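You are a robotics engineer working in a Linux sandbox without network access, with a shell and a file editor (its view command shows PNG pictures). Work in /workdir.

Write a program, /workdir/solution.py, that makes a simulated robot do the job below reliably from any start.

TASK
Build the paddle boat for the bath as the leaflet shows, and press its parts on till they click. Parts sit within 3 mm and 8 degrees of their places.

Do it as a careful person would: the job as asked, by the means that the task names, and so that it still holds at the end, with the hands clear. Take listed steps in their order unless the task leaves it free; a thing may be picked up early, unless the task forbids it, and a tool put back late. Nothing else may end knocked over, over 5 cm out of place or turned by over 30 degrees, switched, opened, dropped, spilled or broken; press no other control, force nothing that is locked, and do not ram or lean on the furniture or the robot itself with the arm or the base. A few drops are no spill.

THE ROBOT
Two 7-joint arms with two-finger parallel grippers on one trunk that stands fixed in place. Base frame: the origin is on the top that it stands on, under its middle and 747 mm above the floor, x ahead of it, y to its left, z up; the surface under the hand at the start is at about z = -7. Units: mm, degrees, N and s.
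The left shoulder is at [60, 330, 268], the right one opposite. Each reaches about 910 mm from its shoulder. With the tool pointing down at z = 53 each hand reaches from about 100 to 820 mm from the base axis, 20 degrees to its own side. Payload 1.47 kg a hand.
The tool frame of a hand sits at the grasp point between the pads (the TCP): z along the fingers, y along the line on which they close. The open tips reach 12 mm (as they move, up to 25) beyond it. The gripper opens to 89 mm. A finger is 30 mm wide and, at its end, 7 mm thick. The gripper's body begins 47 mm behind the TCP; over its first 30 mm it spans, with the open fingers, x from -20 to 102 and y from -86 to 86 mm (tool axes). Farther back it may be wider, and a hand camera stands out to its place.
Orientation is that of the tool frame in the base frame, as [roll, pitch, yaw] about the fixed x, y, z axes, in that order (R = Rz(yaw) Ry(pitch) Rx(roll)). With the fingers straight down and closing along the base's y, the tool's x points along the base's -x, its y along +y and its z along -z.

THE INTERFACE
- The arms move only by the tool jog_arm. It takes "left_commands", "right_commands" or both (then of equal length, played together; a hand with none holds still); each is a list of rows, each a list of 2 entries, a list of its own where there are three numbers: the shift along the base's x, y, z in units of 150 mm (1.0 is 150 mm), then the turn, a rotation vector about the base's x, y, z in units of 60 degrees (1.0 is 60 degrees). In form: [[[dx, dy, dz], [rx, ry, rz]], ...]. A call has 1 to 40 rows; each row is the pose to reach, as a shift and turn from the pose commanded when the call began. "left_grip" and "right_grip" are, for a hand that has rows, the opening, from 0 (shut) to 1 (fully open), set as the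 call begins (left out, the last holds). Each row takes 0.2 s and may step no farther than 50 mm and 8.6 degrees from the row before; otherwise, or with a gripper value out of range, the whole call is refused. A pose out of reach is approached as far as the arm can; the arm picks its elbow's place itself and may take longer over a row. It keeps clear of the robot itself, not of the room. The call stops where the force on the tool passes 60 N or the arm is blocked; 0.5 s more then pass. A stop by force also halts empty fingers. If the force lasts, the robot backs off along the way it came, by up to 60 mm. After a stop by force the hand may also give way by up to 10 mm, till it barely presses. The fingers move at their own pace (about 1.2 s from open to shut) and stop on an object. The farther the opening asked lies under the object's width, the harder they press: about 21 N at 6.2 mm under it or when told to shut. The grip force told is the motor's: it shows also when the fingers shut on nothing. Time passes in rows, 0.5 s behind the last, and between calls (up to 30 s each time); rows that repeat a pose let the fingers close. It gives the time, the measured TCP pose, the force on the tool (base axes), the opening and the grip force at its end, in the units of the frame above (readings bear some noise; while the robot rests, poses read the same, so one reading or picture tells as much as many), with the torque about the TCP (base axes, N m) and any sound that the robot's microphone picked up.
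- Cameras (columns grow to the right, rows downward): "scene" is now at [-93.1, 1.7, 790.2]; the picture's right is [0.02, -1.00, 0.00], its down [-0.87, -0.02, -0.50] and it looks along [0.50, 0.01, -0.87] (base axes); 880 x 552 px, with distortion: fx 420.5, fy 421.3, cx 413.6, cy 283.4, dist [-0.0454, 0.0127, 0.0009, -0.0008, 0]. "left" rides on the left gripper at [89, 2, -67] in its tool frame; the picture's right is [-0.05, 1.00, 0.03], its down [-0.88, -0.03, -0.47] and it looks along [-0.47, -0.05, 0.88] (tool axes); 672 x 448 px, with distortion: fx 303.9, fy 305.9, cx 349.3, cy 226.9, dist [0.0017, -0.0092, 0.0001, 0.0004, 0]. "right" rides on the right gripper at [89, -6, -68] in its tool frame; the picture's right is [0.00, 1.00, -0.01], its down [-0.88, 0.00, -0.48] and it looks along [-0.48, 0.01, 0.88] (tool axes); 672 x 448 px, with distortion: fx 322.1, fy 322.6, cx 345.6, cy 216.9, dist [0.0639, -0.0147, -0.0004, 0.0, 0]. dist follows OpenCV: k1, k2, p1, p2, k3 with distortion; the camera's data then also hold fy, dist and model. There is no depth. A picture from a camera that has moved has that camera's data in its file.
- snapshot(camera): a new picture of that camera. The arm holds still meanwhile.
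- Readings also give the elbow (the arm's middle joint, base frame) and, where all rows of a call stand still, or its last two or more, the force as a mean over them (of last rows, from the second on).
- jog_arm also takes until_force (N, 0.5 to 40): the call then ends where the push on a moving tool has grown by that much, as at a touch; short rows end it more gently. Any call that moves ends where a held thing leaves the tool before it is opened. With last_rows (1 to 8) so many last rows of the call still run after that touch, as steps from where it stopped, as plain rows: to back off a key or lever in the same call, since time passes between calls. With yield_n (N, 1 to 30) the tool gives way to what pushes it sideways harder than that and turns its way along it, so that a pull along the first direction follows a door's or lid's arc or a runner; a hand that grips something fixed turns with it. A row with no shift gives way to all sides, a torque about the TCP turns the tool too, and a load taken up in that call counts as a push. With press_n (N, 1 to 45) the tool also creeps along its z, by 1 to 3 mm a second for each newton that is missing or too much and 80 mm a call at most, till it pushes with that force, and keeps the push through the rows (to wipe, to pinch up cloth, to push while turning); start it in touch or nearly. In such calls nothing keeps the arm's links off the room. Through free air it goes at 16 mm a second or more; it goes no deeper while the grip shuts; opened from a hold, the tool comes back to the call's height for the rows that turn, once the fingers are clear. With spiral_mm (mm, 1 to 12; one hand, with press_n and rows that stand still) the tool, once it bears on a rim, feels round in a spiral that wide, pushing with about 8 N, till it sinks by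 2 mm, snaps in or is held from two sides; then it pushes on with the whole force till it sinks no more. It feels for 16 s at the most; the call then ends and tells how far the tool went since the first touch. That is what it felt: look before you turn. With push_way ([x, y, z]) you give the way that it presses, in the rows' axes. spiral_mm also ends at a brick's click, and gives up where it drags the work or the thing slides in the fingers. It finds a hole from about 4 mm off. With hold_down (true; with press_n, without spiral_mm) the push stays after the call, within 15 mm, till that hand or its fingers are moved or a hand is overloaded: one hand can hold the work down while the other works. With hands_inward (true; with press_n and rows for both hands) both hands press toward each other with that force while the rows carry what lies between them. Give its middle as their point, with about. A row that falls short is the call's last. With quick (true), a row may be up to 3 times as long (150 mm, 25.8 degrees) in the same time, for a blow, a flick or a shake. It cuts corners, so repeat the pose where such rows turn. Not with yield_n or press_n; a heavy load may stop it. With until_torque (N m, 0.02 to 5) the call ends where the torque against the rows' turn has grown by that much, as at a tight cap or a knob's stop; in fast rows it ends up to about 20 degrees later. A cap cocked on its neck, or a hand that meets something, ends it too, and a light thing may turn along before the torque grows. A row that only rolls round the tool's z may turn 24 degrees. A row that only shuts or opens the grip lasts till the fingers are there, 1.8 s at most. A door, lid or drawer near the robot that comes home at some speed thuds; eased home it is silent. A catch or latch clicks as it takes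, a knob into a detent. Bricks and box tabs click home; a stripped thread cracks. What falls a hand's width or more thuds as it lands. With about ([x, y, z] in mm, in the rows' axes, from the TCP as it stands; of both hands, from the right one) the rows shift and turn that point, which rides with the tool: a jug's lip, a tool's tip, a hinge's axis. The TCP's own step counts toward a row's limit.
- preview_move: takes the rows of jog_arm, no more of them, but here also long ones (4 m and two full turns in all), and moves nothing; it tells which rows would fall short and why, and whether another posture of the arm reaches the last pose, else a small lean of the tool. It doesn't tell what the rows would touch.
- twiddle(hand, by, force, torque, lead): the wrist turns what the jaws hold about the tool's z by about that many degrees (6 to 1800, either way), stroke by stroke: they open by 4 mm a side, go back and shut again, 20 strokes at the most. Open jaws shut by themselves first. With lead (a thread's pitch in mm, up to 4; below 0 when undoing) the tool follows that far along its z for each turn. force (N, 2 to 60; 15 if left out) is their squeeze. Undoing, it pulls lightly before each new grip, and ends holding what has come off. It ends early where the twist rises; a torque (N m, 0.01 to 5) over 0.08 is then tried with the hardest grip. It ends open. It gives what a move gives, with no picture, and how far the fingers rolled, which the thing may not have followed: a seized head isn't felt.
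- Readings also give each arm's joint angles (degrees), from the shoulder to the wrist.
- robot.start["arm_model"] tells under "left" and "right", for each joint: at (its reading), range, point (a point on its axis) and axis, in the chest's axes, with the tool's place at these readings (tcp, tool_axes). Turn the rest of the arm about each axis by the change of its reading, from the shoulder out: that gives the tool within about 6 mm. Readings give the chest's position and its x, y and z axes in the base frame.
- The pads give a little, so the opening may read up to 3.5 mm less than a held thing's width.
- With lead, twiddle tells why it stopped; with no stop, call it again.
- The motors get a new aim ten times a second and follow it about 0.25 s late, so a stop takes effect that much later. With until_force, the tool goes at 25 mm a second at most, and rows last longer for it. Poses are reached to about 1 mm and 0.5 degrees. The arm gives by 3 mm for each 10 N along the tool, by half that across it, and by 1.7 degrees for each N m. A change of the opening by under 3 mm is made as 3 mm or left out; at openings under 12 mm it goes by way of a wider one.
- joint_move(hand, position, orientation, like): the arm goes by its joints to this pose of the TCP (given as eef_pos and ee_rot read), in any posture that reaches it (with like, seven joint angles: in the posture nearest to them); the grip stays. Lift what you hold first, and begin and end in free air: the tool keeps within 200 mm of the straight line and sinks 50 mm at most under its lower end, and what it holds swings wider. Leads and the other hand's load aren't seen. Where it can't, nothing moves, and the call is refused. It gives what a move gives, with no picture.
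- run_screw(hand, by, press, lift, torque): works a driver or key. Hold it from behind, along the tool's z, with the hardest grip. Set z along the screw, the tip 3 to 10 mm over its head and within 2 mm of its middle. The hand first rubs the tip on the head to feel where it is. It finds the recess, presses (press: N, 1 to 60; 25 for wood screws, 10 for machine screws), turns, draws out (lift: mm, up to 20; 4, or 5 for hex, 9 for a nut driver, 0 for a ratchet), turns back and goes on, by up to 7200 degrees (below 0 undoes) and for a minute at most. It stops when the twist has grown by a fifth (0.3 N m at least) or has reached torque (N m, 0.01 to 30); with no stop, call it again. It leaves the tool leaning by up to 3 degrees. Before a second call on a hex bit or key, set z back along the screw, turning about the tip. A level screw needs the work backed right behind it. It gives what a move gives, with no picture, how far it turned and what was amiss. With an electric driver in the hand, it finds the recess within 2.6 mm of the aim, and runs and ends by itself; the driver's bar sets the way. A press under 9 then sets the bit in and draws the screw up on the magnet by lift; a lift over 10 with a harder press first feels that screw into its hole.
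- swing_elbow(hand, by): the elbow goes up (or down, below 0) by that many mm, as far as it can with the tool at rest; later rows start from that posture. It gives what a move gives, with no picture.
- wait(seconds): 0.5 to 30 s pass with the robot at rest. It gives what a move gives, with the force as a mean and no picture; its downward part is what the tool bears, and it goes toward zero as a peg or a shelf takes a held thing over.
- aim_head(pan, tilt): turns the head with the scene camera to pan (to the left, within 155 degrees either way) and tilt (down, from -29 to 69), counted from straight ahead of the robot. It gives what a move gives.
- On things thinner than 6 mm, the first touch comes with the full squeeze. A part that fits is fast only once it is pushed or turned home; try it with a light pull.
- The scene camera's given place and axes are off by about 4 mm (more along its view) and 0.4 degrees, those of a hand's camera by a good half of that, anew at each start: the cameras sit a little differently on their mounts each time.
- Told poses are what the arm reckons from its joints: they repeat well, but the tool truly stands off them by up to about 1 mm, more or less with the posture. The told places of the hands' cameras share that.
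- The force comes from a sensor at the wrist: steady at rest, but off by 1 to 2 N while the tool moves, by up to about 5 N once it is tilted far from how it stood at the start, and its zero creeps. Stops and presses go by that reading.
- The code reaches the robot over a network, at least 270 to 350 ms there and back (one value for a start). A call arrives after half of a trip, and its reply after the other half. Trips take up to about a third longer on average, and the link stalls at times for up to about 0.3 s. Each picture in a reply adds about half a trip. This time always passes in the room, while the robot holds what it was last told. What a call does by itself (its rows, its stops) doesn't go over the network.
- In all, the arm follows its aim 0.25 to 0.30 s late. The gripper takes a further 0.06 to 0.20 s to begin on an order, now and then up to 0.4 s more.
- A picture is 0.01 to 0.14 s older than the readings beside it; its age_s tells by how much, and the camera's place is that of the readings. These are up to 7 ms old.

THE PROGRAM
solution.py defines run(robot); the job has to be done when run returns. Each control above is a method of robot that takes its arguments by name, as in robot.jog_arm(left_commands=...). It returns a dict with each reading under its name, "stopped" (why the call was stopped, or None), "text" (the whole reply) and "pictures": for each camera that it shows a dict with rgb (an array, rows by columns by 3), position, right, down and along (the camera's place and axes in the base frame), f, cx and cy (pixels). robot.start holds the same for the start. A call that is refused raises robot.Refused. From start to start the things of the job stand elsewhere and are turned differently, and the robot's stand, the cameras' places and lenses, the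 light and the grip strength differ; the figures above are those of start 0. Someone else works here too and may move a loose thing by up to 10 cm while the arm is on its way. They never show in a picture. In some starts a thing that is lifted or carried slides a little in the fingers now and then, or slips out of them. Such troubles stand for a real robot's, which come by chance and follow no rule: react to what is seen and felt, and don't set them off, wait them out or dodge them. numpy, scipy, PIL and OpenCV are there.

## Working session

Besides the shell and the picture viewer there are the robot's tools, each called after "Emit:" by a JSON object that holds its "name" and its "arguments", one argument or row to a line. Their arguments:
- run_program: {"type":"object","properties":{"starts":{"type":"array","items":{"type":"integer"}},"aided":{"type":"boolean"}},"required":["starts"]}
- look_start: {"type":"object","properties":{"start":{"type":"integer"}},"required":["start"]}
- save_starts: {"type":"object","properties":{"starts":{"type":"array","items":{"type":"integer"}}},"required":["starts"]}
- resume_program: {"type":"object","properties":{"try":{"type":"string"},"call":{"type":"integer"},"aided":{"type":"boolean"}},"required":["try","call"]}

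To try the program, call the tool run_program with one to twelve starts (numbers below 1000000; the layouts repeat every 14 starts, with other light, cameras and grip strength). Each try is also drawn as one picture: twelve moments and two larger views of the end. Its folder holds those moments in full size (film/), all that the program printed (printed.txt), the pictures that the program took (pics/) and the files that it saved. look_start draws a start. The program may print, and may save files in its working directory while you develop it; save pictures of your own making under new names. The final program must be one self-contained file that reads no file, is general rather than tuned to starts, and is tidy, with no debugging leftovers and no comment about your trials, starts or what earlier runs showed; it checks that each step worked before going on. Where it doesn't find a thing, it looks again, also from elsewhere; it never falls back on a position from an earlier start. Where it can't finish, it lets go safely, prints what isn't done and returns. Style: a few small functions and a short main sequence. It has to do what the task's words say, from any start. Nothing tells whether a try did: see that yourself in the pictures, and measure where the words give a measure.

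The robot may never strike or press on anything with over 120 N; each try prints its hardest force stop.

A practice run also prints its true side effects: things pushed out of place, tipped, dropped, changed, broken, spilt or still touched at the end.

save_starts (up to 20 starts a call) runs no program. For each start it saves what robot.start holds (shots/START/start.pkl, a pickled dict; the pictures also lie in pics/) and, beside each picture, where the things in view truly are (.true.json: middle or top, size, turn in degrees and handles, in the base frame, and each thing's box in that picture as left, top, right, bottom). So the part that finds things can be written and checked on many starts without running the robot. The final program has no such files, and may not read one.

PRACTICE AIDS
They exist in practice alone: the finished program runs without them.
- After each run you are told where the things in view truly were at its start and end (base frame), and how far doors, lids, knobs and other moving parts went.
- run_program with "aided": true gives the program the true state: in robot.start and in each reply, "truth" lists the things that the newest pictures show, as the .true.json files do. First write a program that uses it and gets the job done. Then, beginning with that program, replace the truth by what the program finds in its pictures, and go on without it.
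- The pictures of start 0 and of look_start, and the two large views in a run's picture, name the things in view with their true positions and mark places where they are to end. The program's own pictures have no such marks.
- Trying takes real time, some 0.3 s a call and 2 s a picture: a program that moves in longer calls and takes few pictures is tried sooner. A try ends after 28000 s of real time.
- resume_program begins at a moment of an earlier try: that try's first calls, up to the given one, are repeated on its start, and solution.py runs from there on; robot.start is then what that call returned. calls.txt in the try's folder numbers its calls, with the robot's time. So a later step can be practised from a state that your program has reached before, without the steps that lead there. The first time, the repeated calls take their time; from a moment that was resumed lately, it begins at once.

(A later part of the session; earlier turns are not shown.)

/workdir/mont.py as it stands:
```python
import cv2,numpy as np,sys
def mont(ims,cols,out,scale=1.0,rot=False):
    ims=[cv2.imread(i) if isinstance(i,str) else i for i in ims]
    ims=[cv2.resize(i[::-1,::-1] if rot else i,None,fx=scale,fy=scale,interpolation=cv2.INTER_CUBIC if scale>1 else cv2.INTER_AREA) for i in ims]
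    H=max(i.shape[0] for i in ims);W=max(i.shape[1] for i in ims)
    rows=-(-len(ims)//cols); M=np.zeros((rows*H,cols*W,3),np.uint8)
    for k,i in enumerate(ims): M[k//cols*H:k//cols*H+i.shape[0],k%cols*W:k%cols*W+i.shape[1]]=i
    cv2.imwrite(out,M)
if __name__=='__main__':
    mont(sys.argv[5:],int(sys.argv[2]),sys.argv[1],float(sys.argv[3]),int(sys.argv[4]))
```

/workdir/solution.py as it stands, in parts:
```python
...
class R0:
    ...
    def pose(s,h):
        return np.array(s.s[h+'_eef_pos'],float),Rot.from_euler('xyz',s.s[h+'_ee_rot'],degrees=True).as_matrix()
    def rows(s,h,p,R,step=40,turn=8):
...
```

```bash
cd /workdir; cat runs/$(ls runs | tail -1)/printed.txt | cut -c1-900 | sed -n '16,56p'
```

```text
right_joint angles: [22.8, -18.3, -1.8, 140.4, -0.6, 58.1, -8.5]
right_elbow: [21.9, -348.0, 563.2]
chest position: [-0.1, -0.1, 268.1]
chest axes: [[1.0, 0.0, 0.0], [0.0, 1.0, 0.0], [0.0, 0.0, 1.0]]
head pan, tilt: [6.3, 57.3]
{'stopped': None, 'text': 'right hand would fall short: row 2, 3 (row 2: the arm is stretched; short by 252.0 mm and 0.0 degrees; no clear posture reaches the last pose from here)', 'right hand would fall short': 'row 2, 3 (row 2: the arm is stretched; short by 252.0 mm and 0.0 degrees; no clear posture reaches the last pose from here)', 'truth': [{'name': 'boat hull', 'centre': [509.0, 50.0, 28.0], 'size': [260.0, 83.0, 48.0], 'yaw': 25.0, 'tilt': 0, 'foot_top_z': [4.0, 51.0]}, {'name': 'ballast block', 'centre': [342.0, -157.0, 13.0], 'size': [50.0, 25.0, 32.0], 'yaw': -35.0, 'tilt': 0, 'foot_top_z': [-3.0, 29.0]}, {'name': 'paddle wheel', 'centre': [716.0, 37.0, 32.0], 'size': [57.0, 81.0, 57.0], 'yaw': 131.0, 'tilt': 0, 'foot_top_z': [4.0, 61.0]}, {'name': 'life ring', 'centre': [434.0, -72.0, 10.0], 'size': [43.0, 43.0, 12.0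], 'yaw': 40.0, 'tilt': 0, 'foot_top_z': [4.0, 16.0]}, {'na
{'stopped': None, 'text': 'every row is in reach', 'every row is in reach': '', 'truth': [{'name': 'boat hull', 'centre': [509.0, 50.0, 28.0], 'size': [260.0, 83.0, 48.0], 'yaw': 25.0, 'tilt': 0, 'foot_top_z': [4.0, 51.0]}, {'name': 'ballast block', 'centre': [342.0, -157.0, 13.0], 'size': [50.0, 25.0, 32.0], 'yaw': -35.0, 'tilt': 0, 'foot_top_z': [-3.0, 29.0]}, {'name': 'paddle wheel', 'centre': [716.0, 37.0, 32.0], 'size': [57.0, 81.0, 57.0], 'yaw': 131.0, 'tilt': 0, 'foot_top_z': [4.0, 61.0]}, {'name': 'life ring', 'centre': [434.0, -72.0, 10.0], 'size': [43.0, 43.0, 12.0], 'yaw': 40.0, 'tilt': 0, 'foot_top_z': [4.0, 16.0]}, {'name': 'boat cabin', 'centre': [406.0, 159.0, 25.0], 'size': [89.0, 55.0, 41.0], 'yaw': -14.0, 'tilt': 0, 'foot_top_z': [4.0, 45.0]}, {'name': 'axle clip', 'centre': [699.0, 182.0, 12.0], 'size': [28.0, 16.0, 16.0], 'yaw': -116.0, 'tilt': 0, 'foot_top_z': [4.0, 
go right [ 342. -157.  127.] err [ 0.2 -0.2  0.4] 0.2 None [17.2, -18.6, 14.6, 153.2, 6.4, 45.2, 61.6] t 7.2 []
go right [ 342.  -157.    43.8] err [-0.7 -0.1 -0. ] 0.0 None [15.5, -3.7, 16.6, 157.3, 2.2, 26.5, 65.1] t 9.2 []
shut | 10.9 [341.6, -157.2, 44.2] F [-0.1, 0.0, 0.1] w 25.2 27.5 None {}
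go right [ 342. -157.  127.] err [0.  0.  0.3] 0.0 None [16.8, -18.6, 15.1, 153.2, 6.6, 45.2, 61.4] t 12.5 []
go right [509.  50. 134.] err [0.9 0.1 0. ] 0.4 None [23.1, 29.2, 20.6, 95.3, -11.7, 57.3, 22.6] t 15.9 []
go right [509.   50.  102.4] err [-0.9  0.  -0.4] 0.1 None [23.5, 31.5, 19.9, 97.4, -12.7, 53.1, 23.4] t 17.3 []
seat z 65.2538500540125
touch | 20.3 [508.3, 50.2, 72.8] F [0.5, 0.3, 0.5] w 25.2 28.0 stopped in row 8 (right hand): the force on the tool changed by as much as was asked; the commanded pose now lies on the row's line, as far along as the tool got {}
open | 22.5 [508.2, 50.1, 72.7] F [-0.1, 0.0, -0.1] w 45.6 0.0 None {}
go right [509.  50. 134.] err [-0.3 -0.3 -0.7] 0.0 None [23.3, 29.1, 20.3, 95.6, -11.5, 57.2, 22.5] t 23.8 []
[('boat hull', [509.0, 51.0, 28.0], 25.0, 0, [4.0, 51.0]), ('ballast block', [508.0, 50.0, 38.0], 26.0, 0, [22.0, 54.0])]
go right [406. 159. 134.] err [0.7 0.4 0.7] 0.2 None [12.7, 44.8, 57.2, 89.8, -39.8, 67.6, 92.1] t 27.2 []
go right [406.  159.   45.1] err [-0.9 -0.5 -0.5] 0.2 None [14.8, 51.9, 51.9, 93.2, -46.5, 58.6, 95.5] t 29.2 []
shut | 31.6 [405.3, 158.4, 45.0] F [-0.2, 0.0, 0.3] w 54.3 27.6 None {}
go right [406. 159. 134.] err [0.  0.  0.8] 0.0 None [12.0, 45.3, 58.4, 90.0, -40.7, 68.0, 92.4] t 33.1 []
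go right [509.  50. 134.] err [-0.3  0.4 -0.8] 0.2 None [-7.1, 47.8, 64.6, 92.6, -45.7, 69.7, 42.5] t 35.7 []
go right [509.   50.   96.6] err [0.6 0.2 0.2] 0.1 None [-5.9, 50.0, 61.5, 94.2, -47.8, 65.7, 43.6] t 37.1 []
seat z 80.12160144304691
touch | 39.5 [509.5, 50.3, 83.6] F [0.0, 0.6, 0.4] w 54.3 27.4 stopped in row 5 (right hand): the force on the tool changed by as much as was asked; the commanded pose now lies on the row's line, as far along as the tool got {}
press 5 | 41.2 [510.2, 50.8, 83.5] F [-0.9, -1.2, 5.2] w 54.3 27.0 None {}
press 10 | 43.0 [510.2, 50.8, 83.5] F [-1.2, -1.6, 9.6] w 54.3 27.4 None {}
press 15 | 44.7 [510.6, 51.3, 83.4] F [-2.1, -3.0, 14.4] w 54.3 27.8 None {}
press 25 | 46.5 [511.7, 53.0, 83.4] F [-3.9, -5.1, 25.2] w 54.9 27.3 None {}
press 35 | 48.2 [512.2, 54.2, 83.1] F [-5.3, -6.8, 34.5] w 54.9 28.0 None {}
press 45 | 50.0 [513.5, 55.9, 80.8] F [-5.6, -7.0, 42.7] w 54.9 27.6 None {'heard': 'snap'}
open | 52.9 [513.9, 55.9, 80.7] F [-0.1, 0.2, 0.1] w 74.5 0.0 None {}
go right [509.  50. 134.] err [ -4.4  -6.1 -27.8] 1.6 None [-7.6, 48.0, 62.4, 96.2, -46.3, 65.5, 43.2] t 54.4 []
[('boat hull', [514.0, 56.0, 28.0], 25.0, 0, [4.0, 51.0]), ('boat cabin', [514.0, 56.0, 62.0], 25.0, 0, [41.0, 82.0])]
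go right [416.9 -30.5 134. ] err [-0.3 -0.1 -1.1] 0.4 None [-35.3, 34.0, 82.4, 123.4, -40.7, 59.1, 44.6] t 56.6 []
go right [416.9 -30.5  81.4] err [0.3 0.9 0.9] 0.2 None [-28.2, 36.6, 72.6, 124.9, -45.8, 53.2, 47.4] t 58.0 []
fork | 59.5 [417.3, -30.2, 80.3] F [0.0, 0.0, 0.1] w 0.0 23.1 None {}
fork | 61.0 [417.3, -30.3, 78.3] F [0.1, 0.0, -0.1] w 0.0 22.4 None {}
fork | 62.6 [417.4, -30.0, 76.3] F [0.0, 0.0, 0.2] w 0.0 22.5 None {}
fork | 64.1 [417.7, -29.7, 76.2] F [-0.8, -1.2, 4.4] w 0.0 22.7 None {}
```

```bash
cd /workdir
mkdir -p src; cat > src/a_geometry.py <<'E'
"""Builds the paddle boat: finds each part by its shape, stands it up if need be, and presses it on.

Lengths are in mm. A pose is a 4x4 matrix. A part's origin is under its middle, with z up as it is
fitted and x toward the bow.
"""
import itertools

import cv2
import numpy as np
from scipy import ndimage
from scipy.spatial import cKDTree
from scipy.spatial.transform import Rotation

HANDS = ("left", "right")
UP = np.array([0.0, 0.0, 1.0])


class Failed(Exception):
    """A step did not work."""


# ---------------------------------------------------------------- poses

def unit(v):
    v = np.asarray(v, float)
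    return v / np.maximum(np.linalg.norm(v, axis=-1, keepdims=True), 1e-9)


def pose(place=(0, 0, 0), turn=(0, 0, 0)):
    """The pose at a place, turned by a rotation vector in degrees."""
    out = np.eye(4)
    out[:3, :3] = cv2.Rodrigues(np.radians(np.asarray(turn, float)))[0]
    out[:3, 3] = place
    return out


def yawed(angle):
    return pose(turn=(0, 0, angle))


def apply(at, points):
    return np.asarray(points, float) @ at[:3, :3].T + at[:3, 3]


def between(a, b):
    """The shift and the turn that lead from pose a to pose b."""
    turn = Rotation.from_matrix(b[:3, :3] @ a[:3, :3].T).as_rotvec(degrees=True)
    return b[:3, 3] - a[:3, 3], turn


def apart(a, b):
    return tuple(np.linalg.norm(v) for v in between(a, b))


def lean(at):
    """Degrees between a pose's z and the vertical."""
    return np.degrees(np.arccos(np.clip(at[..., 2, 2], -1, 1)))


inverse = np.linalg.inv
E
cat > src/b_shapes.py <<'E'


# ---------------------------------------------------------------- shapes

BLUE, RED, ORANGE, YELLOW, GREEN, WHITE, GREY, BLACK, BOARD, WOOD, ANY = range(11)


def loft(core, out, profile, colour):
    """A solid as a stack of rings; each step of the profile is (offset, z) or (offset, z, colour).

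    A profile that ends where it began is a hoop; any other gets flat ends.
    """
    rings = [np.c_[core + out * step[0], np.full(len(out), step[1])] for step in profile]
    colours = [step[2] if len(step) > 2 else colour for step in profile]
    if profile[0] == profile[-1]:
        return np.array(rings), colours[1:]
    ends = [np.broadcast_to(ring.mean(0), ring.shape) for ring in (rings[0], rings[-1])]
    return np.array([ends[0], *rings, ends[1]]), colours + colours[-1:]


def circle(degrees):
    return np.c_[np.cos(np.radians(degrees)), np.sin(np.radians(degrees))]


def lathe(profile, colour, x=0, y=0):
    return loft(np.array([x, y]), circle(np.arange(0, 360, 12)), profile, colour)


def block(length, width, profile, colour, corner=1.0, x=0, y=0):
    signs = np.repeat([[1, 1], [-1, 1], [-1, -1], [1, -1]], 3, 0)
    out = circle(np.add.outer([0, 90, 180, 270], [0, 45, 90]).ravel())
    core = signs * [length / 2 - corner, width / 2 - corner] + out * corner + [x, y]
    return loft(core, signs, profile, colour)


def peg(size, low, high, chamfer=1.0):
    return [(size, low), (size, high - chamfer), (size - chamfer, high)]


def socket(size, depth):
    return [(size, depth, ANY), (size, 0, ANY)]


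def arc(radius, z, across, up, degrees):
    return [(round(radius + across * c, 3), round(z + up * s, 3)) for c, s in circle(degrees)]


def moved(solid, place=(0, 0, 0), turn=(0, 0, 0)):
    return apply(pose(place, turn), solid[0]), solid[1]


class Shape:
    """The faces of some solids, with points spread over their edges and their skin."""

    def __init__(self, solids, scale=1.0):
        faces, edges = zip(*(self.mesh(rings * scale, colours) for rings, colours in solids))
        self.faces, self.normals, colours = (np.concatenate(v) for v in zip(*faces))
        start, run, sides, marked = (np.concatenate(v) for v in zip(*edges))
        corners = self.faces.reshape(-1, 3)
        self.middle = (corners.min(0) + corners.max(0)) / 2
        self.radius = np.linalg.norm(corners - self.middle, axis=1).max()
        self.corners = np.unique(corners.round(2), axis=0)
        length = np.linalg.norm(run, axis=1)
        count = np.ceil(length / np.clip(self.radius / 20, 1, 2.5)).astype(int)
        i = np.repeat(np.arange(len(count)), count)
        share = (np.arange(len(i)) - (np.cumsum(count) - count)[i] + 0.5) / count[i]
        self.edge, self.edge_run = start[i] + run[i] * share[:, None], unit(run[i])
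        self.edge_sides, self.edge_marked, self.edge_length = sides[i], marked[i], length[i] / count[i]
        self.edge_sharp = (sides[i, 0] * sides[i, 1]).sum(1) < 0.75
        self.spread_skin(colours)

    @staticmethod
    def mesh(rings, colours):
        ahead = np.roll(rings, -1, 1)
        normals = unit(np.cross(ahead[1:] - rings[:-1], rings[1:] - ahead[:-1]))
        tint = np.repeat(np.array(colours)[:, None], rings.shape[1], 1)
        faces = np.concatenate([np.stack([rings[:-1], ahead[:-1], ahead[1:]], 2),
                                np.stack([rings[:-1], ahead[1:], rings[1:]], 2)]).reshape(-1, 3, 3)
        real = np.linalg.norm(np.cross(faces[:, 1] - faces[:, 0], faces[:, 2] - faces[:, 0]), axis=1) > 1e-3
        own = np.r_[normals, normals].reshape(-1, 3)
        neighbour = np.r_[np.roll(normals, 1, 0), np.roll(normals, 1, 1)].reshape(-1, 3)
        start = np.r_[rings[:-1], rings[:-1]].reshape(-1, 3)
        run = np.r_[ahead[:-1], rings[1:]].reshape(-1, 3) - start
        marked = np.r_[tint != np.roll(tint, 1, 0), np.zeros(tint.shape, bool)].ravel()
        return ((faces[real], own[real], np.r_[tint, tint].ravel()[real]),
                (start, run, np.stack([own, neighbour], 1), marked))

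    def spread_skin(self, colours):
        sides = self.faces[:, 1:] - self.faces[:, :1]
        area = np.cumsum(np.linalg.norm(np.cross(sides[:, 0], sides[:, 1]), axis=1) / 2)
        i = np.searchsorted(area, np.arange(0, area[-1], min(area[-1] / 300, 25)))
        mix = np.random.default_rng(0).dirichlet([1, 1, 1], len(i))
        self.skin = np.einsum("nk,nkj->nj", mix, self.faces[i])
        self.skin_normals, self.skin_colours = self.normals[i], colours[i]
E
cat > src/d_views.py <<'E'


# ---------------------------------------------------------------- pictures and edge fitting

class View:
    """An undistorted picture with its camera's pose and the things that may hide others in it."""

    def __init__(self, picture):
        self.matrix = np.array([[picture["f"], 0, picture["cx"]],
                                [0, picture.get("fy", picture["f"]), picture["cy"]], [0, 0, 1.0]])
        self.size = np.array(picture["rgb"].shape[1::-1])
        maps = cv2.initUndistortRectifyMap(self.matrix, np.array(picture.get("dist", [0.0] * 5), float),
                                           None, self.matrix, tuple(self.size), cv2.CV_32F)
        self.rgb = cv2.remap(np.ascontiguousarray(picture["rgb"]), *maps, cv2.INTER_CUBIC,
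                             borderMode=cv2.BORDER_REPLICATE)
        self.lab = cv2.GaussianBlur(cv2.cvtColor(np.float32(self.rgb) / 255, cv2.COLOR_RGB2Lab), (0, 0), 0.6)
        self.camera = pose(picture["position"])
        axes = np.c_[picture["right"], picture["down"], picture["along"]]
        self.camera[:3, :3] = Rotation.from_matrix(axes).as_matrix()
        self.open = np.ones(self.rgb.shape[:2], bool)

    @property
    def eye(self):
        return self.camera[:3, 3]

    def project(self, points):
        """Pixels and depths."""
        local = (points - self.eye) @ self.camera[:3, :3] @ self.matrix.T
        depth = np.maximum(local[..., 2], 1.0)
        return local[..., :2] / depth[..., None], depth

    def ground(self, pixels, z):
        """Where the rays of some pixels meet the level z."""
        rays = np.insert(np.asarray(pixels, float), 2, 1, -1) @ inverse(self.matrix).T @ self.camera[:3, :3].T
        return self.eye + rays * (z - self.eye[2]) / np.minimum(rays[..., 2:], -1e-3)

    def read(self, image, pixels):
        at = np.clip(np.rint(pixels), 0, self.size - 1).astype(int)
        return image[at[..., 1], at[..., 0]]

    def shows(self, pixels):
        return ((pixels > 4) & (pixels < self.size - 5)).all(-1) & self.read(self.open, pixels)

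    def hidden(self, points, things):
        """Which points lie behind one of the (shape, pose) pairs."""
        out = np.zeros(len(points), bool)
        for shape, at in things:
            eye = apply(inverse(at), self.eye)
            rays = apply(inverse(at), points) - eye
            near = np.linalg.norm(np.cross(unit(rays), shape.middle - eye), axis=1) < shape.radius
            rays = np.float32(rays[near] - 1.5 * unit(rays[near]))
            faces = shape.faces - eye
            offset = (faces[:, 0] * shape.normals).sum(1)
            front = offset < -1e-6
            behind = rays @ np.float32(shape.normals[front] / offset[front, None]).T > 1
            for k in range(3):
                behind &= rays @ np.float32(unit(np.cross(faces[front, k], faces[front, k - 1]))).T > 0
            out[near] |= behind.any(1)
        return out


def outline(view, shape, at, others=()):
    """The edge points of a shape that show in a view, their normals in the picture, and their weights."""
    facing = np.einsum("nkj,nj->nk", shape.edge_sides, unit(apply(inverse(at), view.eye) - shape.edge))
    rim = facing[:, 0] * facing[:, 1] < 0
    i = np.flatnonzero(rim | ((facing.min(1) > 0.15) & (shape.edge_sharp | shape.edge_marked)))
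    bulge = unit(shape.edge_sides[i].sum(1))
    seen = view.shows(view.project(apply(at, shape.edge[i]))[0])
    seen[seen] = ~view.hidden(apply(at, shape.edge[i] + 0.2 * bulge)[seen], [(shape, at), *others])
    i, bulge = i[seen], bulge[seen]
    pixels = view.project(apply(at, shape.edge[i]))[0]
    run = view.project(apply(at, shape.edge[i] + shape.edge_run[i]))[0] - pixels
    outward = view.project(apply(at, shape.edge[i] + bulge))[0] - pixels
    across = run[:, ::-1] * [1, -1]
    normals = unit(np.where((rim & ~shape.edge_sharp)[i, None], outward, across))
    normals *= np.where((normals * outward).sum(1) < 0, -1, 1)[:, None]
    weights = shape.edge_length[i] * np.abs((across * normals).sum(1))
    return shape.edge[i], normals, weights * np.where((rim | shape.edge_marked)[i], 1, 0.2)


def find_edges(view, pixels, normals, span):
    """For each pixel, how far along its normal the likeliest edge lies, and how clear it is (0 to 1)."""
    steps = np.arange(-span - 1, span + 1.01, 0.5)
    line = pixels[:, None] + steps[:, None] * normals[:, None]
    along = (normals[:, ::-1] * [1, -1])[:, None]
    strips = [cv2.remap(view.lab, np.float32(line + k * along), None, cv2.INTER_CUBIC,
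                        borderMode=cv2.BORDER_REPLICATE) for k in (-1, 0, 1)]
    mean = sum(strips) / 3
    slope = np.linalg.norm(mean[:, 2:] - mean[:, :-2], axis=2)
    sideways = np.linalg.norm(strips[2] - strips[0], axis=2)[:, 2:-2] / 2
    before, here, after = slope[:, :-2], slope[:, 1:-1], slope[:, 2:]
    clear = here ** 2 / (here ** 2 + 9) * ((here >= before) & (here > after) & (sideways < 0.6 * here))
    best = np.arange(len(line)), (clear * here ** 0.3 * np.exp(-(steps[2:-2] / span) ** 2)).argmax(1)
    bend = np.minimum(before[best] + after[best] - 2 * here[best], -1e-6)
    return steps[2:-2][best[1]] + np.clip((before[best] - after[best]) / bend / 4, -0.25, 0.25), clear[best]


def fit(views, shape, at, doubt, others=(), spans=(6, 4, 2.5, 2), frame=None, focus=None):
    """Moves a shape till its edges lie on those of the views; gives its pose and the share that agree.

    doubt: how far it may be off, as shift (3), turn (3) and size (in percent) in the given frame.
    focus: a point of the shape around which the edges count most.
    """
    frame = pose(apply(at, shape.middle)) if frame is None else frame
    local, free = inverse(frame) @ at, np.flatnonzero(doubt)
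    basis = np.eye(7)[free] * np.array(doubt, float)[free, None]

    def placed(x):
        v = x @ basis
        return frame @ pose(v[:3], v[3:6]) @ np.diag([1 + v[6] / 100] * 3 + [1]) @ local

    def misses(x):
        now = placed(x)
        return np.concatenate([(v.project(apply(now, p))[0] * n).sum(1) - aim for v, p, n, aim in pairs])

    x = np.zeros(len(free))
    for span in spans:
        pairs, weights, clarity = [], [], []
        for view in views:
            points, normals, weight = outline(view, shape, placed(x), others)
            if len(points) > 8:
                pixels = view.project(apply(placed(x), points))[0]
                offset, clear = find_edges(view, pixels, normals, span)
                pairs.append((view, points, normals, (pixels * normals).sum(1) + offset))
                weights.append(weight if focus is None else weight / (1 + ((points - focus) ** 2).sum(1) / 900))
                clarity.append(clear)
        if not pairs:
            return at, 0.0
        weights, clarity = np.concatenate(weights), np.concatenate(clarity)
        for _ in range(4):
            miss = misses(x)
            slopes = np.array([(misses(x + d) - miss) / 1e-3 for d in np.eye(len(x)) * 1e-3])
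            trust = 0.3 * weights * clarity / (1 + (miss / (0.35 * span)) ** 2) ** 2
            x = x - np.linalg.solve((slopes * trust) @ slopes.T + np.eye(len(x)), (slopes * trust) @ miss + x)
    return placed(x), np.average(clarity * np.exp(-misses(x) ** 2 / 1.5), weights=weights + 1e-9)
E
cat > dev/pm.py <<'E'
# parametric models for measuring
PM={}
def model(**d):
    def w(f): PM[f.__name__]=(f,d); return f
    return w
@model(deck=36,red=18,xs=-74,x1=61,x2=95,y2=30,x3=118,y3=14,x4=126,W=40,cl=80,cw=47,ct=41,cx=0,wl=53,ww=28,sr=4.7,st=44,vx=-61.5,vy=22,dx=67,mx=104,ay=33,aw=11,a0=20,a1=31,ae=-126,px=-114,pd=7.5,pl=6,pw=10,pt=46,ins=6)
def hull(p):
    half=[(p.xs,p.W),(p.x1,p.W),(p.x2,p.y2),(p.x3,p.y3)]
    deck=np.array([(x,-y) for x,y in half]+[(p.x4,0)]+half[::-1])
    out=(deck-[-40,0])/[80,40]
    S=[loft(deck,out,[(-p.ins,0,RED),(0,p.red,RED),(0,p.deck-0.8),(-0.5,p.deck)],BLUE),
       block(p.cl,p.cw,peg(0,p.deck,p.ct,0.8),BLUE,0.3,x=p.cx),block(p.wl,p.ww,[(0,p.ct-0.5),(0,p.ct+0.05)],ANY,x=p.cx)]
    S+=[lathe(peg(p.sr,p.deck,p.st),BLUE,x,y) for x,y in((p.vx,p.vy),(p.vx,-p.vy),(p.dx,0),(p.mx,0))]
    for y in(p.ay,-p.ay):
        S.append(block(-72-p.ae,p.aw,peg(0,p.a0,p.a1,0.6),BLUE,0.5,x=(p.ae-72)/2,y=y))
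        S+=[block(p.pl,p.pw,peg(0,p.a1,p.pt),BLUE,0.3,x=p.px+k*p.pd,y=y) for k in(-1,1)]
    return S
@model(L=48.7,W=24.5,H=31,c=1.5)
def ballast(p): return [block(p.L,p.W,[(-1,0)]+peg(0,1,p.H),GREY,p.c)]
@model(L=86,W=53,H=33,c=5,sx=-20,sr=6.5,st=40,bx=22,bl=26,bw=30,bt=39,wz=19,wr=4.5,w1=9,w2=27,ch=1)
def cabin(p):
    return [block(p.L,p.W,socket(-2.5,10)+peg(0,0,p.H,p.ch),WHITE,p.c),lathe(peg(p.sr,p.H,p.st),WHITE,p.sx),block(p.bl,p.bw,peg(0,p.H,p.bt),WHITE,2,x=p.bx)]+[
      moved(lathe([(p.wr,-p.W/2-0.1),(p.wr,p.W/2+0.1)],ANY),(x,0,p.wz),(90,0,0)) for x in(-p.w2,-p.w1,p.w1,p.w2)]
@model(R=27.6,r=22,y0=19,y1=22,ar=4,al=39,t=2.5,pr=27)
def wheel(p):
    S=[lathe([(p.r,a),(p.R,a),(p.R,b),(p.r,b),(p.r,a)],YELLOW) for a,b in((-p.y1,-p.y0),(p.y0,p.y1))]
    S+=[lathe([(p.ar,-p.al),(p.ar,p.al)],WHITE)]+[moved(block(2*p.pr,p.t,[(0,-p.y0-1),(0,p.y0+1)],YELLOW,0.2),turn=(0,0,a)) for a in(0,60,120)]
    return [moved(s,(0,0,27.6),(90,0,0)) for s in S]
@model(R=16.8,a=4,h=6)
def ring(p): return [lathe(arc(p.R,6,p.a,p.h,np.arange(0,361,20)),ORANGE)]
@model(L=27,W=16,H=15,c=1.5,ch=1)
def clip(p): return [block(p.L,p.W,socket(-2.5,10)+peg(0,0,p.H,p.ch),RED,p.c)]
@model(r=8.5,h=24,R=11.5,h1=28,r2=9,h2=32,r3=4,H=34,sr=5.5)
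def vent(p): return [lathe(socket(p.sr,9)+[(p.r,0),(p.r,p.h)],WHITE),lathe([(p.R,p.h),(p.R,p.h1),(p.r2,p.h2),(p.r3,p.H)],ORANGE)]
@model(L=34,W=38,H=26,c=3,bl=26,bw=30,bt=32,wr=6.5,wz=15,ch=1)
def wheelhouse(p): return [block(p.L,p.W,socket(-3.5,7)+peg(0,0,p.H,p.ch),GREEN,p.c),block(p.bl,p.bw,peg(0,p.H,p.bt),GREEN,2),moved(lathe([(p.wr,-p.W/2-0.1),(p.wr,p.W/2+0.1)],ANY),(0,0,p.wz),(90,0,0))]
@model(r=11.9,h=40,r2=6.5,H=47,sr=7.5)
def stack(p): return [lathe(socket(p.sr,8)+peg(p.r,0,p.h,0.7)+peg(p.r2,p.h,p.H),YELLOW)]
@model(L=40,W=46,H=14,c=3,ch=2.5)
def roof(p): return [block(p.L,p.W,socket(-6.5,7)+peg(0,0,p.H,p.ch),RED,p.c)]
@model(r=14.4,h=13,r2=10,H=15)
def crown(p): return [lathe(socket(7.5,8)+[(p.r,0),(p.r,p.h),(p.r2,p.H),(1,p.H,ANY)],BLACK)]
@model(r=12.4,h=21,r1=9,h1=24,hr=9,hz=31,cr=6,c0=38,H=44,bx=9,bz=29.5,ba=4.5,bb=2.5,sr=5.5)
def duck(p): return [lathe(socket(p.sr,9)+[(p.r,0),(p.r,p.h),(p.r1,p.h1)],YELLOW),lathe(arc(0,p.hz,p.hr,p.hr,np.arange(-60,61,20)),YELLOW),lathe(peg(p.cr,p.c0,p.H),BLUE),lathe(arc(0,p.bz,p.ba,p.bb,np.arange(-75,76,30)),ORANGE,p.bx)]
@model(r=10.3,h=15,r1=6,h1=72,r2=4,H=80,ch=2)
def mast(p): return [lathe(socket(5.5,9)+peg(p.r,0,p.h,p.ch)+[(p.r1,p.h),(p.r1,p.h1)]+peg(p.r2,p.h1,p.H),WHITE)]
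@model(r=7.9,H=24,z0=7,z1=23,zt=15,L=30,t=1.2)
def flag(p):
    tri=np.array([(-6,p.z0),(-6,p.z1),(-p.L,p.zt)])
    return [lathe(socket(4.8,9)+peg(p.r,0,p.H,0.7),GREEN),moved(loft(tri,tri*0,[(0,-p.t),(0,p.t)],GREEN),turn=(90,0,0))]
E
cat > dev/common.py <<'E'
import sys,glob,pickle,types,time
sys.path.insert(0,'/workdir')
from mont import mont
NAMES={'boat hull':'hull','ballast block':'ballast','paddle wheel':'wheel','life ring':'ring','boat cabin':'cabin','axle clip':'clip','deck vent':'vent','wheelhouse':'wheelhouse','smokestack':'stack','wheelhouse roof':'roof','smokestack crown':'crown','duck captain':'duck','boat mast':'mast','boat flag':'flag'}
def draw(view,shape,at,size=300,others=(),text=None):
    pts,n,w=outline(view,shape,at,others); px=view.project(apply(at,pts))[0]
    if len(px)<3: return np.zeros((size,size,3),np.uint8)
    c=(px.min(0)+px.max(0))/2; r=(px.max(0)-px.min(0)).max()*0.6+4; k=size/2/r
    M=np.array([[k,0,size/2-k*c[0]],[0,k,size/2-k*c[1]]])
    im=cv2.warpAffine(view.rgb[...,::-1].copy(),M,(size,size),flags=cv2.INTER_CUBIC)
    for p in px*k+M[:,2]: cv2.circle(im,(int(round(p[0])),int(round(p[1]))),1 if size>250 else 0,(255,0,255),-1)
    if text: cv2.putText(im,text,(2,12),0,0.4,(0,0,0),3); cv2.putText(im,text,(2,12),0,0.4,(255,255,255),1)
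    return im
E
cat > dev/measure.py <<'E'
for f in('src/a_geometry.py','src/b_shapes.py','src/d_views.py','dev/pm.py','dev/common.py'): exec(open('/workdir/'+f).read())
NS=types.SimpleNamespace
def verts(solids):
    a=[];b=[]
    for r,c in solids:
        _,(st,run,_,_)=Shape.mesh(r,c); a.append(st); b.append(run)
    return np.concatenate(a),np.concatenate(b)
def shapefit(name,sets,iters=(4,3,2,2,2),sig=1.0,fixed=(),camsig=0.6):
    """sets: list of [views, pose, scale]; per-set pose free, per-view camera shift"""
    f,d0=PM[name]; keys=[k for k in d0 if k not in fixed]; d=dict(d0)
    nv=sum(len(s[0]) for s in sets); shift=np.zeros((nv,3))
    for span in iters:
        sol=f(NS(**d)); sh=Shape(sol); st,run=verts(sol)
        length=np.linalg.norm(run,axis=1); count=np.ceil(length/np.clip(sh.radius/20,1,2.5)).astype(int); I=np.repeat(np.arange(len(count)),count); share=(np.arange(len(I))-(np.cumsum(count)-count)[I]+.5)/count[I]
        D=[]
        for k in keys:
            a,b=verts(f(NS(**{**d,k:d[k]+0.1}))); D.append(((a-st)[I]+(b-run)[I]*share[:,None]))
        tree=cKDTree(sh.edge); N=len(keys)+6*len(sets)+3*nv; Js=[];rs=[];ws=[]; vi=0
        for si,(views,at,s) in enumerate(sets):
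            S=np.diag([s,s,s,1])
            for v in views:
                A=pose(shift[vi])@at@S
                p,n,w=outline(v,sh,A)
                if len(p)>8:
                    px=v.project(apply(A,p))[0]; off,cl=find_edges(v,px,n,span); idx=tree.query(p)[1]
                    J=np.zeros((len(p),N)); g=lambda P:((v.project(P)[0]-px)*n).sum(1)/0.1
                    for j in range(len(keys)): J[:,j]=g(apply(A,p+D[j][idx]))
                    for j in range(6): e=np.eye(6)[j]*0.1; J[:,len(keys)+6*si+j]=g(apply(pose(shift[vi])@at@pose(e[:3],e[3:])@S,p))
                    for j in range(3): J[:,N-3*nv+3*vi+j]=g(apply(A,p)+np.eye(3)[j]*.1)
                    Js.append(J);rs.append(off);ws.append(w*cl*0.3)
                vi+=1
        J,r,w=map(np.concatenate,(Js,rs,ws)); P=np.r_[[1/sig**2]*len(keys),[0.01]*6*len(sets),[1/camsig**2]*3*nv]; x0=np.r_[[d[k]-d0[k] for k in keys],np.zeros(6*len(sets)),shift.ravel()]; x=np.zeros(N)
        for _ in range(5):
            t=w/(1+((J@x-r)/(0.4*span))**2)**2; H=(J.T*t)@J+np.diag(P); x=np.linalg.solve(H,(J.T*t)@r-P*x0)
        for j,k in enumerate(keys): d[k]+=x[j]
        for si,s in enumerate(sets): e=x[len(keys)+6*si:][:6]; s[1]=s[1]@pose(e[:3],e[3:])
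        shift+=x[N-3*nv:].reshape(-1,3)
    sd=np.sqrt(np.diag(np.linalg.inv(H)))
    print(name,'rms %.2f'%np.sqrt(np.average((J@x-r)**2,weights=t)),', '.join(f'{k}={d[k]:.1f}'+('?' if sd[j]>0.45 else '') for j,k in enumerate(keys)))
    return d,Shape(f(NS(**d))),shift
def toolpose(s,h):
    T=pose(s[h+'_eef_pos']); T[:3,:3]=Rotation.from_euler('xyz',s[h+'_ee_rot'],degrees=True).as_matrix(); return T
E
cat > dev/t1.py <<'E'
exec(open('/workdir/dev/measure.py').read())
ims=[]
for i,h in((8,'right'),(12,'right'),(15,'left'),(4,'right')):
    s=pickle.load(open(f'/workdir/shots/{i}/start.pkl','rb')); v=View(s['pictures'][h]); T=toolpose(s,h)
    for k in(1,-1):
        sh=Shape([moved(block(30,40,[(0,-3.5),(0,3.5)],BLACK,3,y=-8),(0,k*(44.4+3.5),0),(90,0,0))])
        ims.append(draw(v,sh,T,480))
mont(ims,4,'/workdir/v/a.png')
E
python3 dev/t1.py
```

```text
(no output)
```

View /workdir/v/a.png

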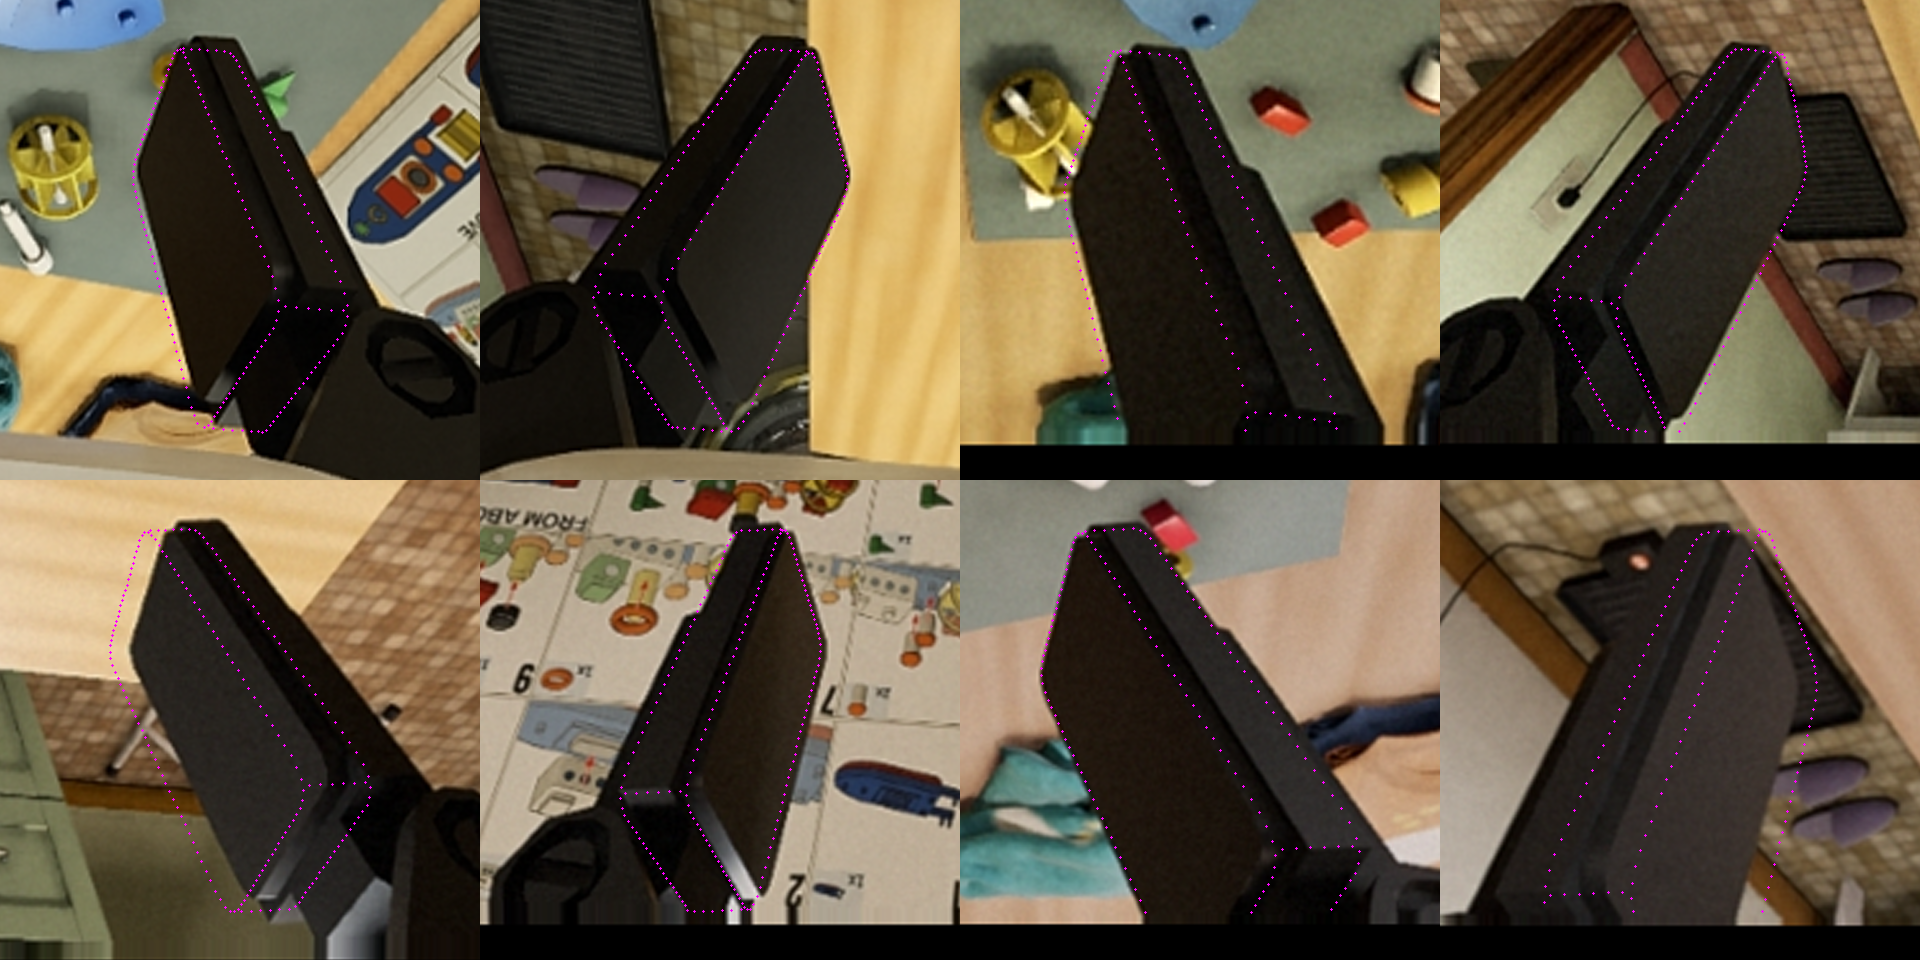

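```bash
cd /workdir; cat >> dev/pm.py <<'E'
@model(w=44.4,pw=29,pt=12,pc=2.5,t1=2,fw=31,ft=12.5,fc=2,t2=6,t3=7.5,sz=-3)
def fingers(p):
    S=[]
    for k in(1,-1):
        for wd,tip,c,a,b in((p.pw,p.pt,p.pc,0,p.t1),(p.fw,p.ft,p.fc,p.t1,p.t2),(p.fw,p.sz,0.3,p.t2,p.t3)):
            S.append(moved(block(wd,tip+26,[(0,(a-b)/2),(0,(b-a)/2)],BLACK,c,y=(tip-26)/2),(0,k*(p.w+(a+b)/2),0),(90,0,0)))
    return S
E
cat > dev/t1.py <<'E'
exec(open('/workdir/dev/measure.py').read())
import os
_o=outline
def outline(view,shape,at,others=()):
    p,n,w=_o(view,shape,at,others)
    m=np.zeros(view.open.shape,np.uint8)
    for t in view.project(apply(at,shape.faces))[0]: cv2.fillConvexPoly(m,np.int32(np.rint(t)),1)
    k=(view.read(m,view.project(apply(at,p))[0]+1.8*n)==0)&(p[:,2]>-20)
    return p[k],n[k],w[k]
f,d=PM['fingers']; sh=Shape(f(NS(**d))); sets=[];T0=[]
for i in sorted(map(int,os.listdir('/workdir/shots'))):
  for h in HANDS:
    s=pickle.load(open(f'/workdir/shots/{i}/start.pkl','rb')); v=View(s['pictures'][h]); T=toolpose(s,h)
    A,q=fit([v],sh,T,[3,3,3,.0,.0,.0,0],spans=(16,12,8,5,3,2),frame=T)
    if q>0.6: sets.append([[v],A,1.0]);T0.append(T)
print(len(sets))
d,sh,_=shapefit('fingers',sets,iters=(3,2,2),camsig=0.01,fixed=('w',))
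E=[];ims=[]
for (vs,A,_),T in zip(sets,T0):
    A,q=fit(vs,sh,pose(A[:3,3]-T[:3,3])@T,[3,3,3,.0,.0,.0,0],spans=(5,3,2),frame=T); B,q2=fit(vs,sh,A,[3,3,3,2,2,2,0],spans=(3,2,2),frame=T)
    E.append(np.r_[(inverse(T)@A)[:3,3],q,between(np.eye(4),inverse(T)@B)[1],q2]); ims.append(draw(vs[0],sh,A,900)[250:650])
E=np.array(E); print(E.mean(0).round(2),E.std(0).round(2),np.abs(E).max(0).round(2))
mont(ims[:4],2,'/workdir/v/a.png')
E
time python3 dev/t1.py
```

```text
26
fingers rms 0.22 pw=29.0, pt=12.3?, pc=2.4, t1=1.7, fw=30.7?, ft=13.0?, fc=2.2, t2=7.2, t3=7.9, sz=-3.9?
[ 1.23 -0.18 -2.29  0.78  0.02 -0.08 -0.05  0.82] [1.79 1.32 2.79 0.07 0.28 0.45 0.27 0.06] [5.86 2.2  9.11 0.92 0.67 1.18 0.68 0.94]
real	0m3.004s
user	0m3.561s
sys	0m0.346s
```

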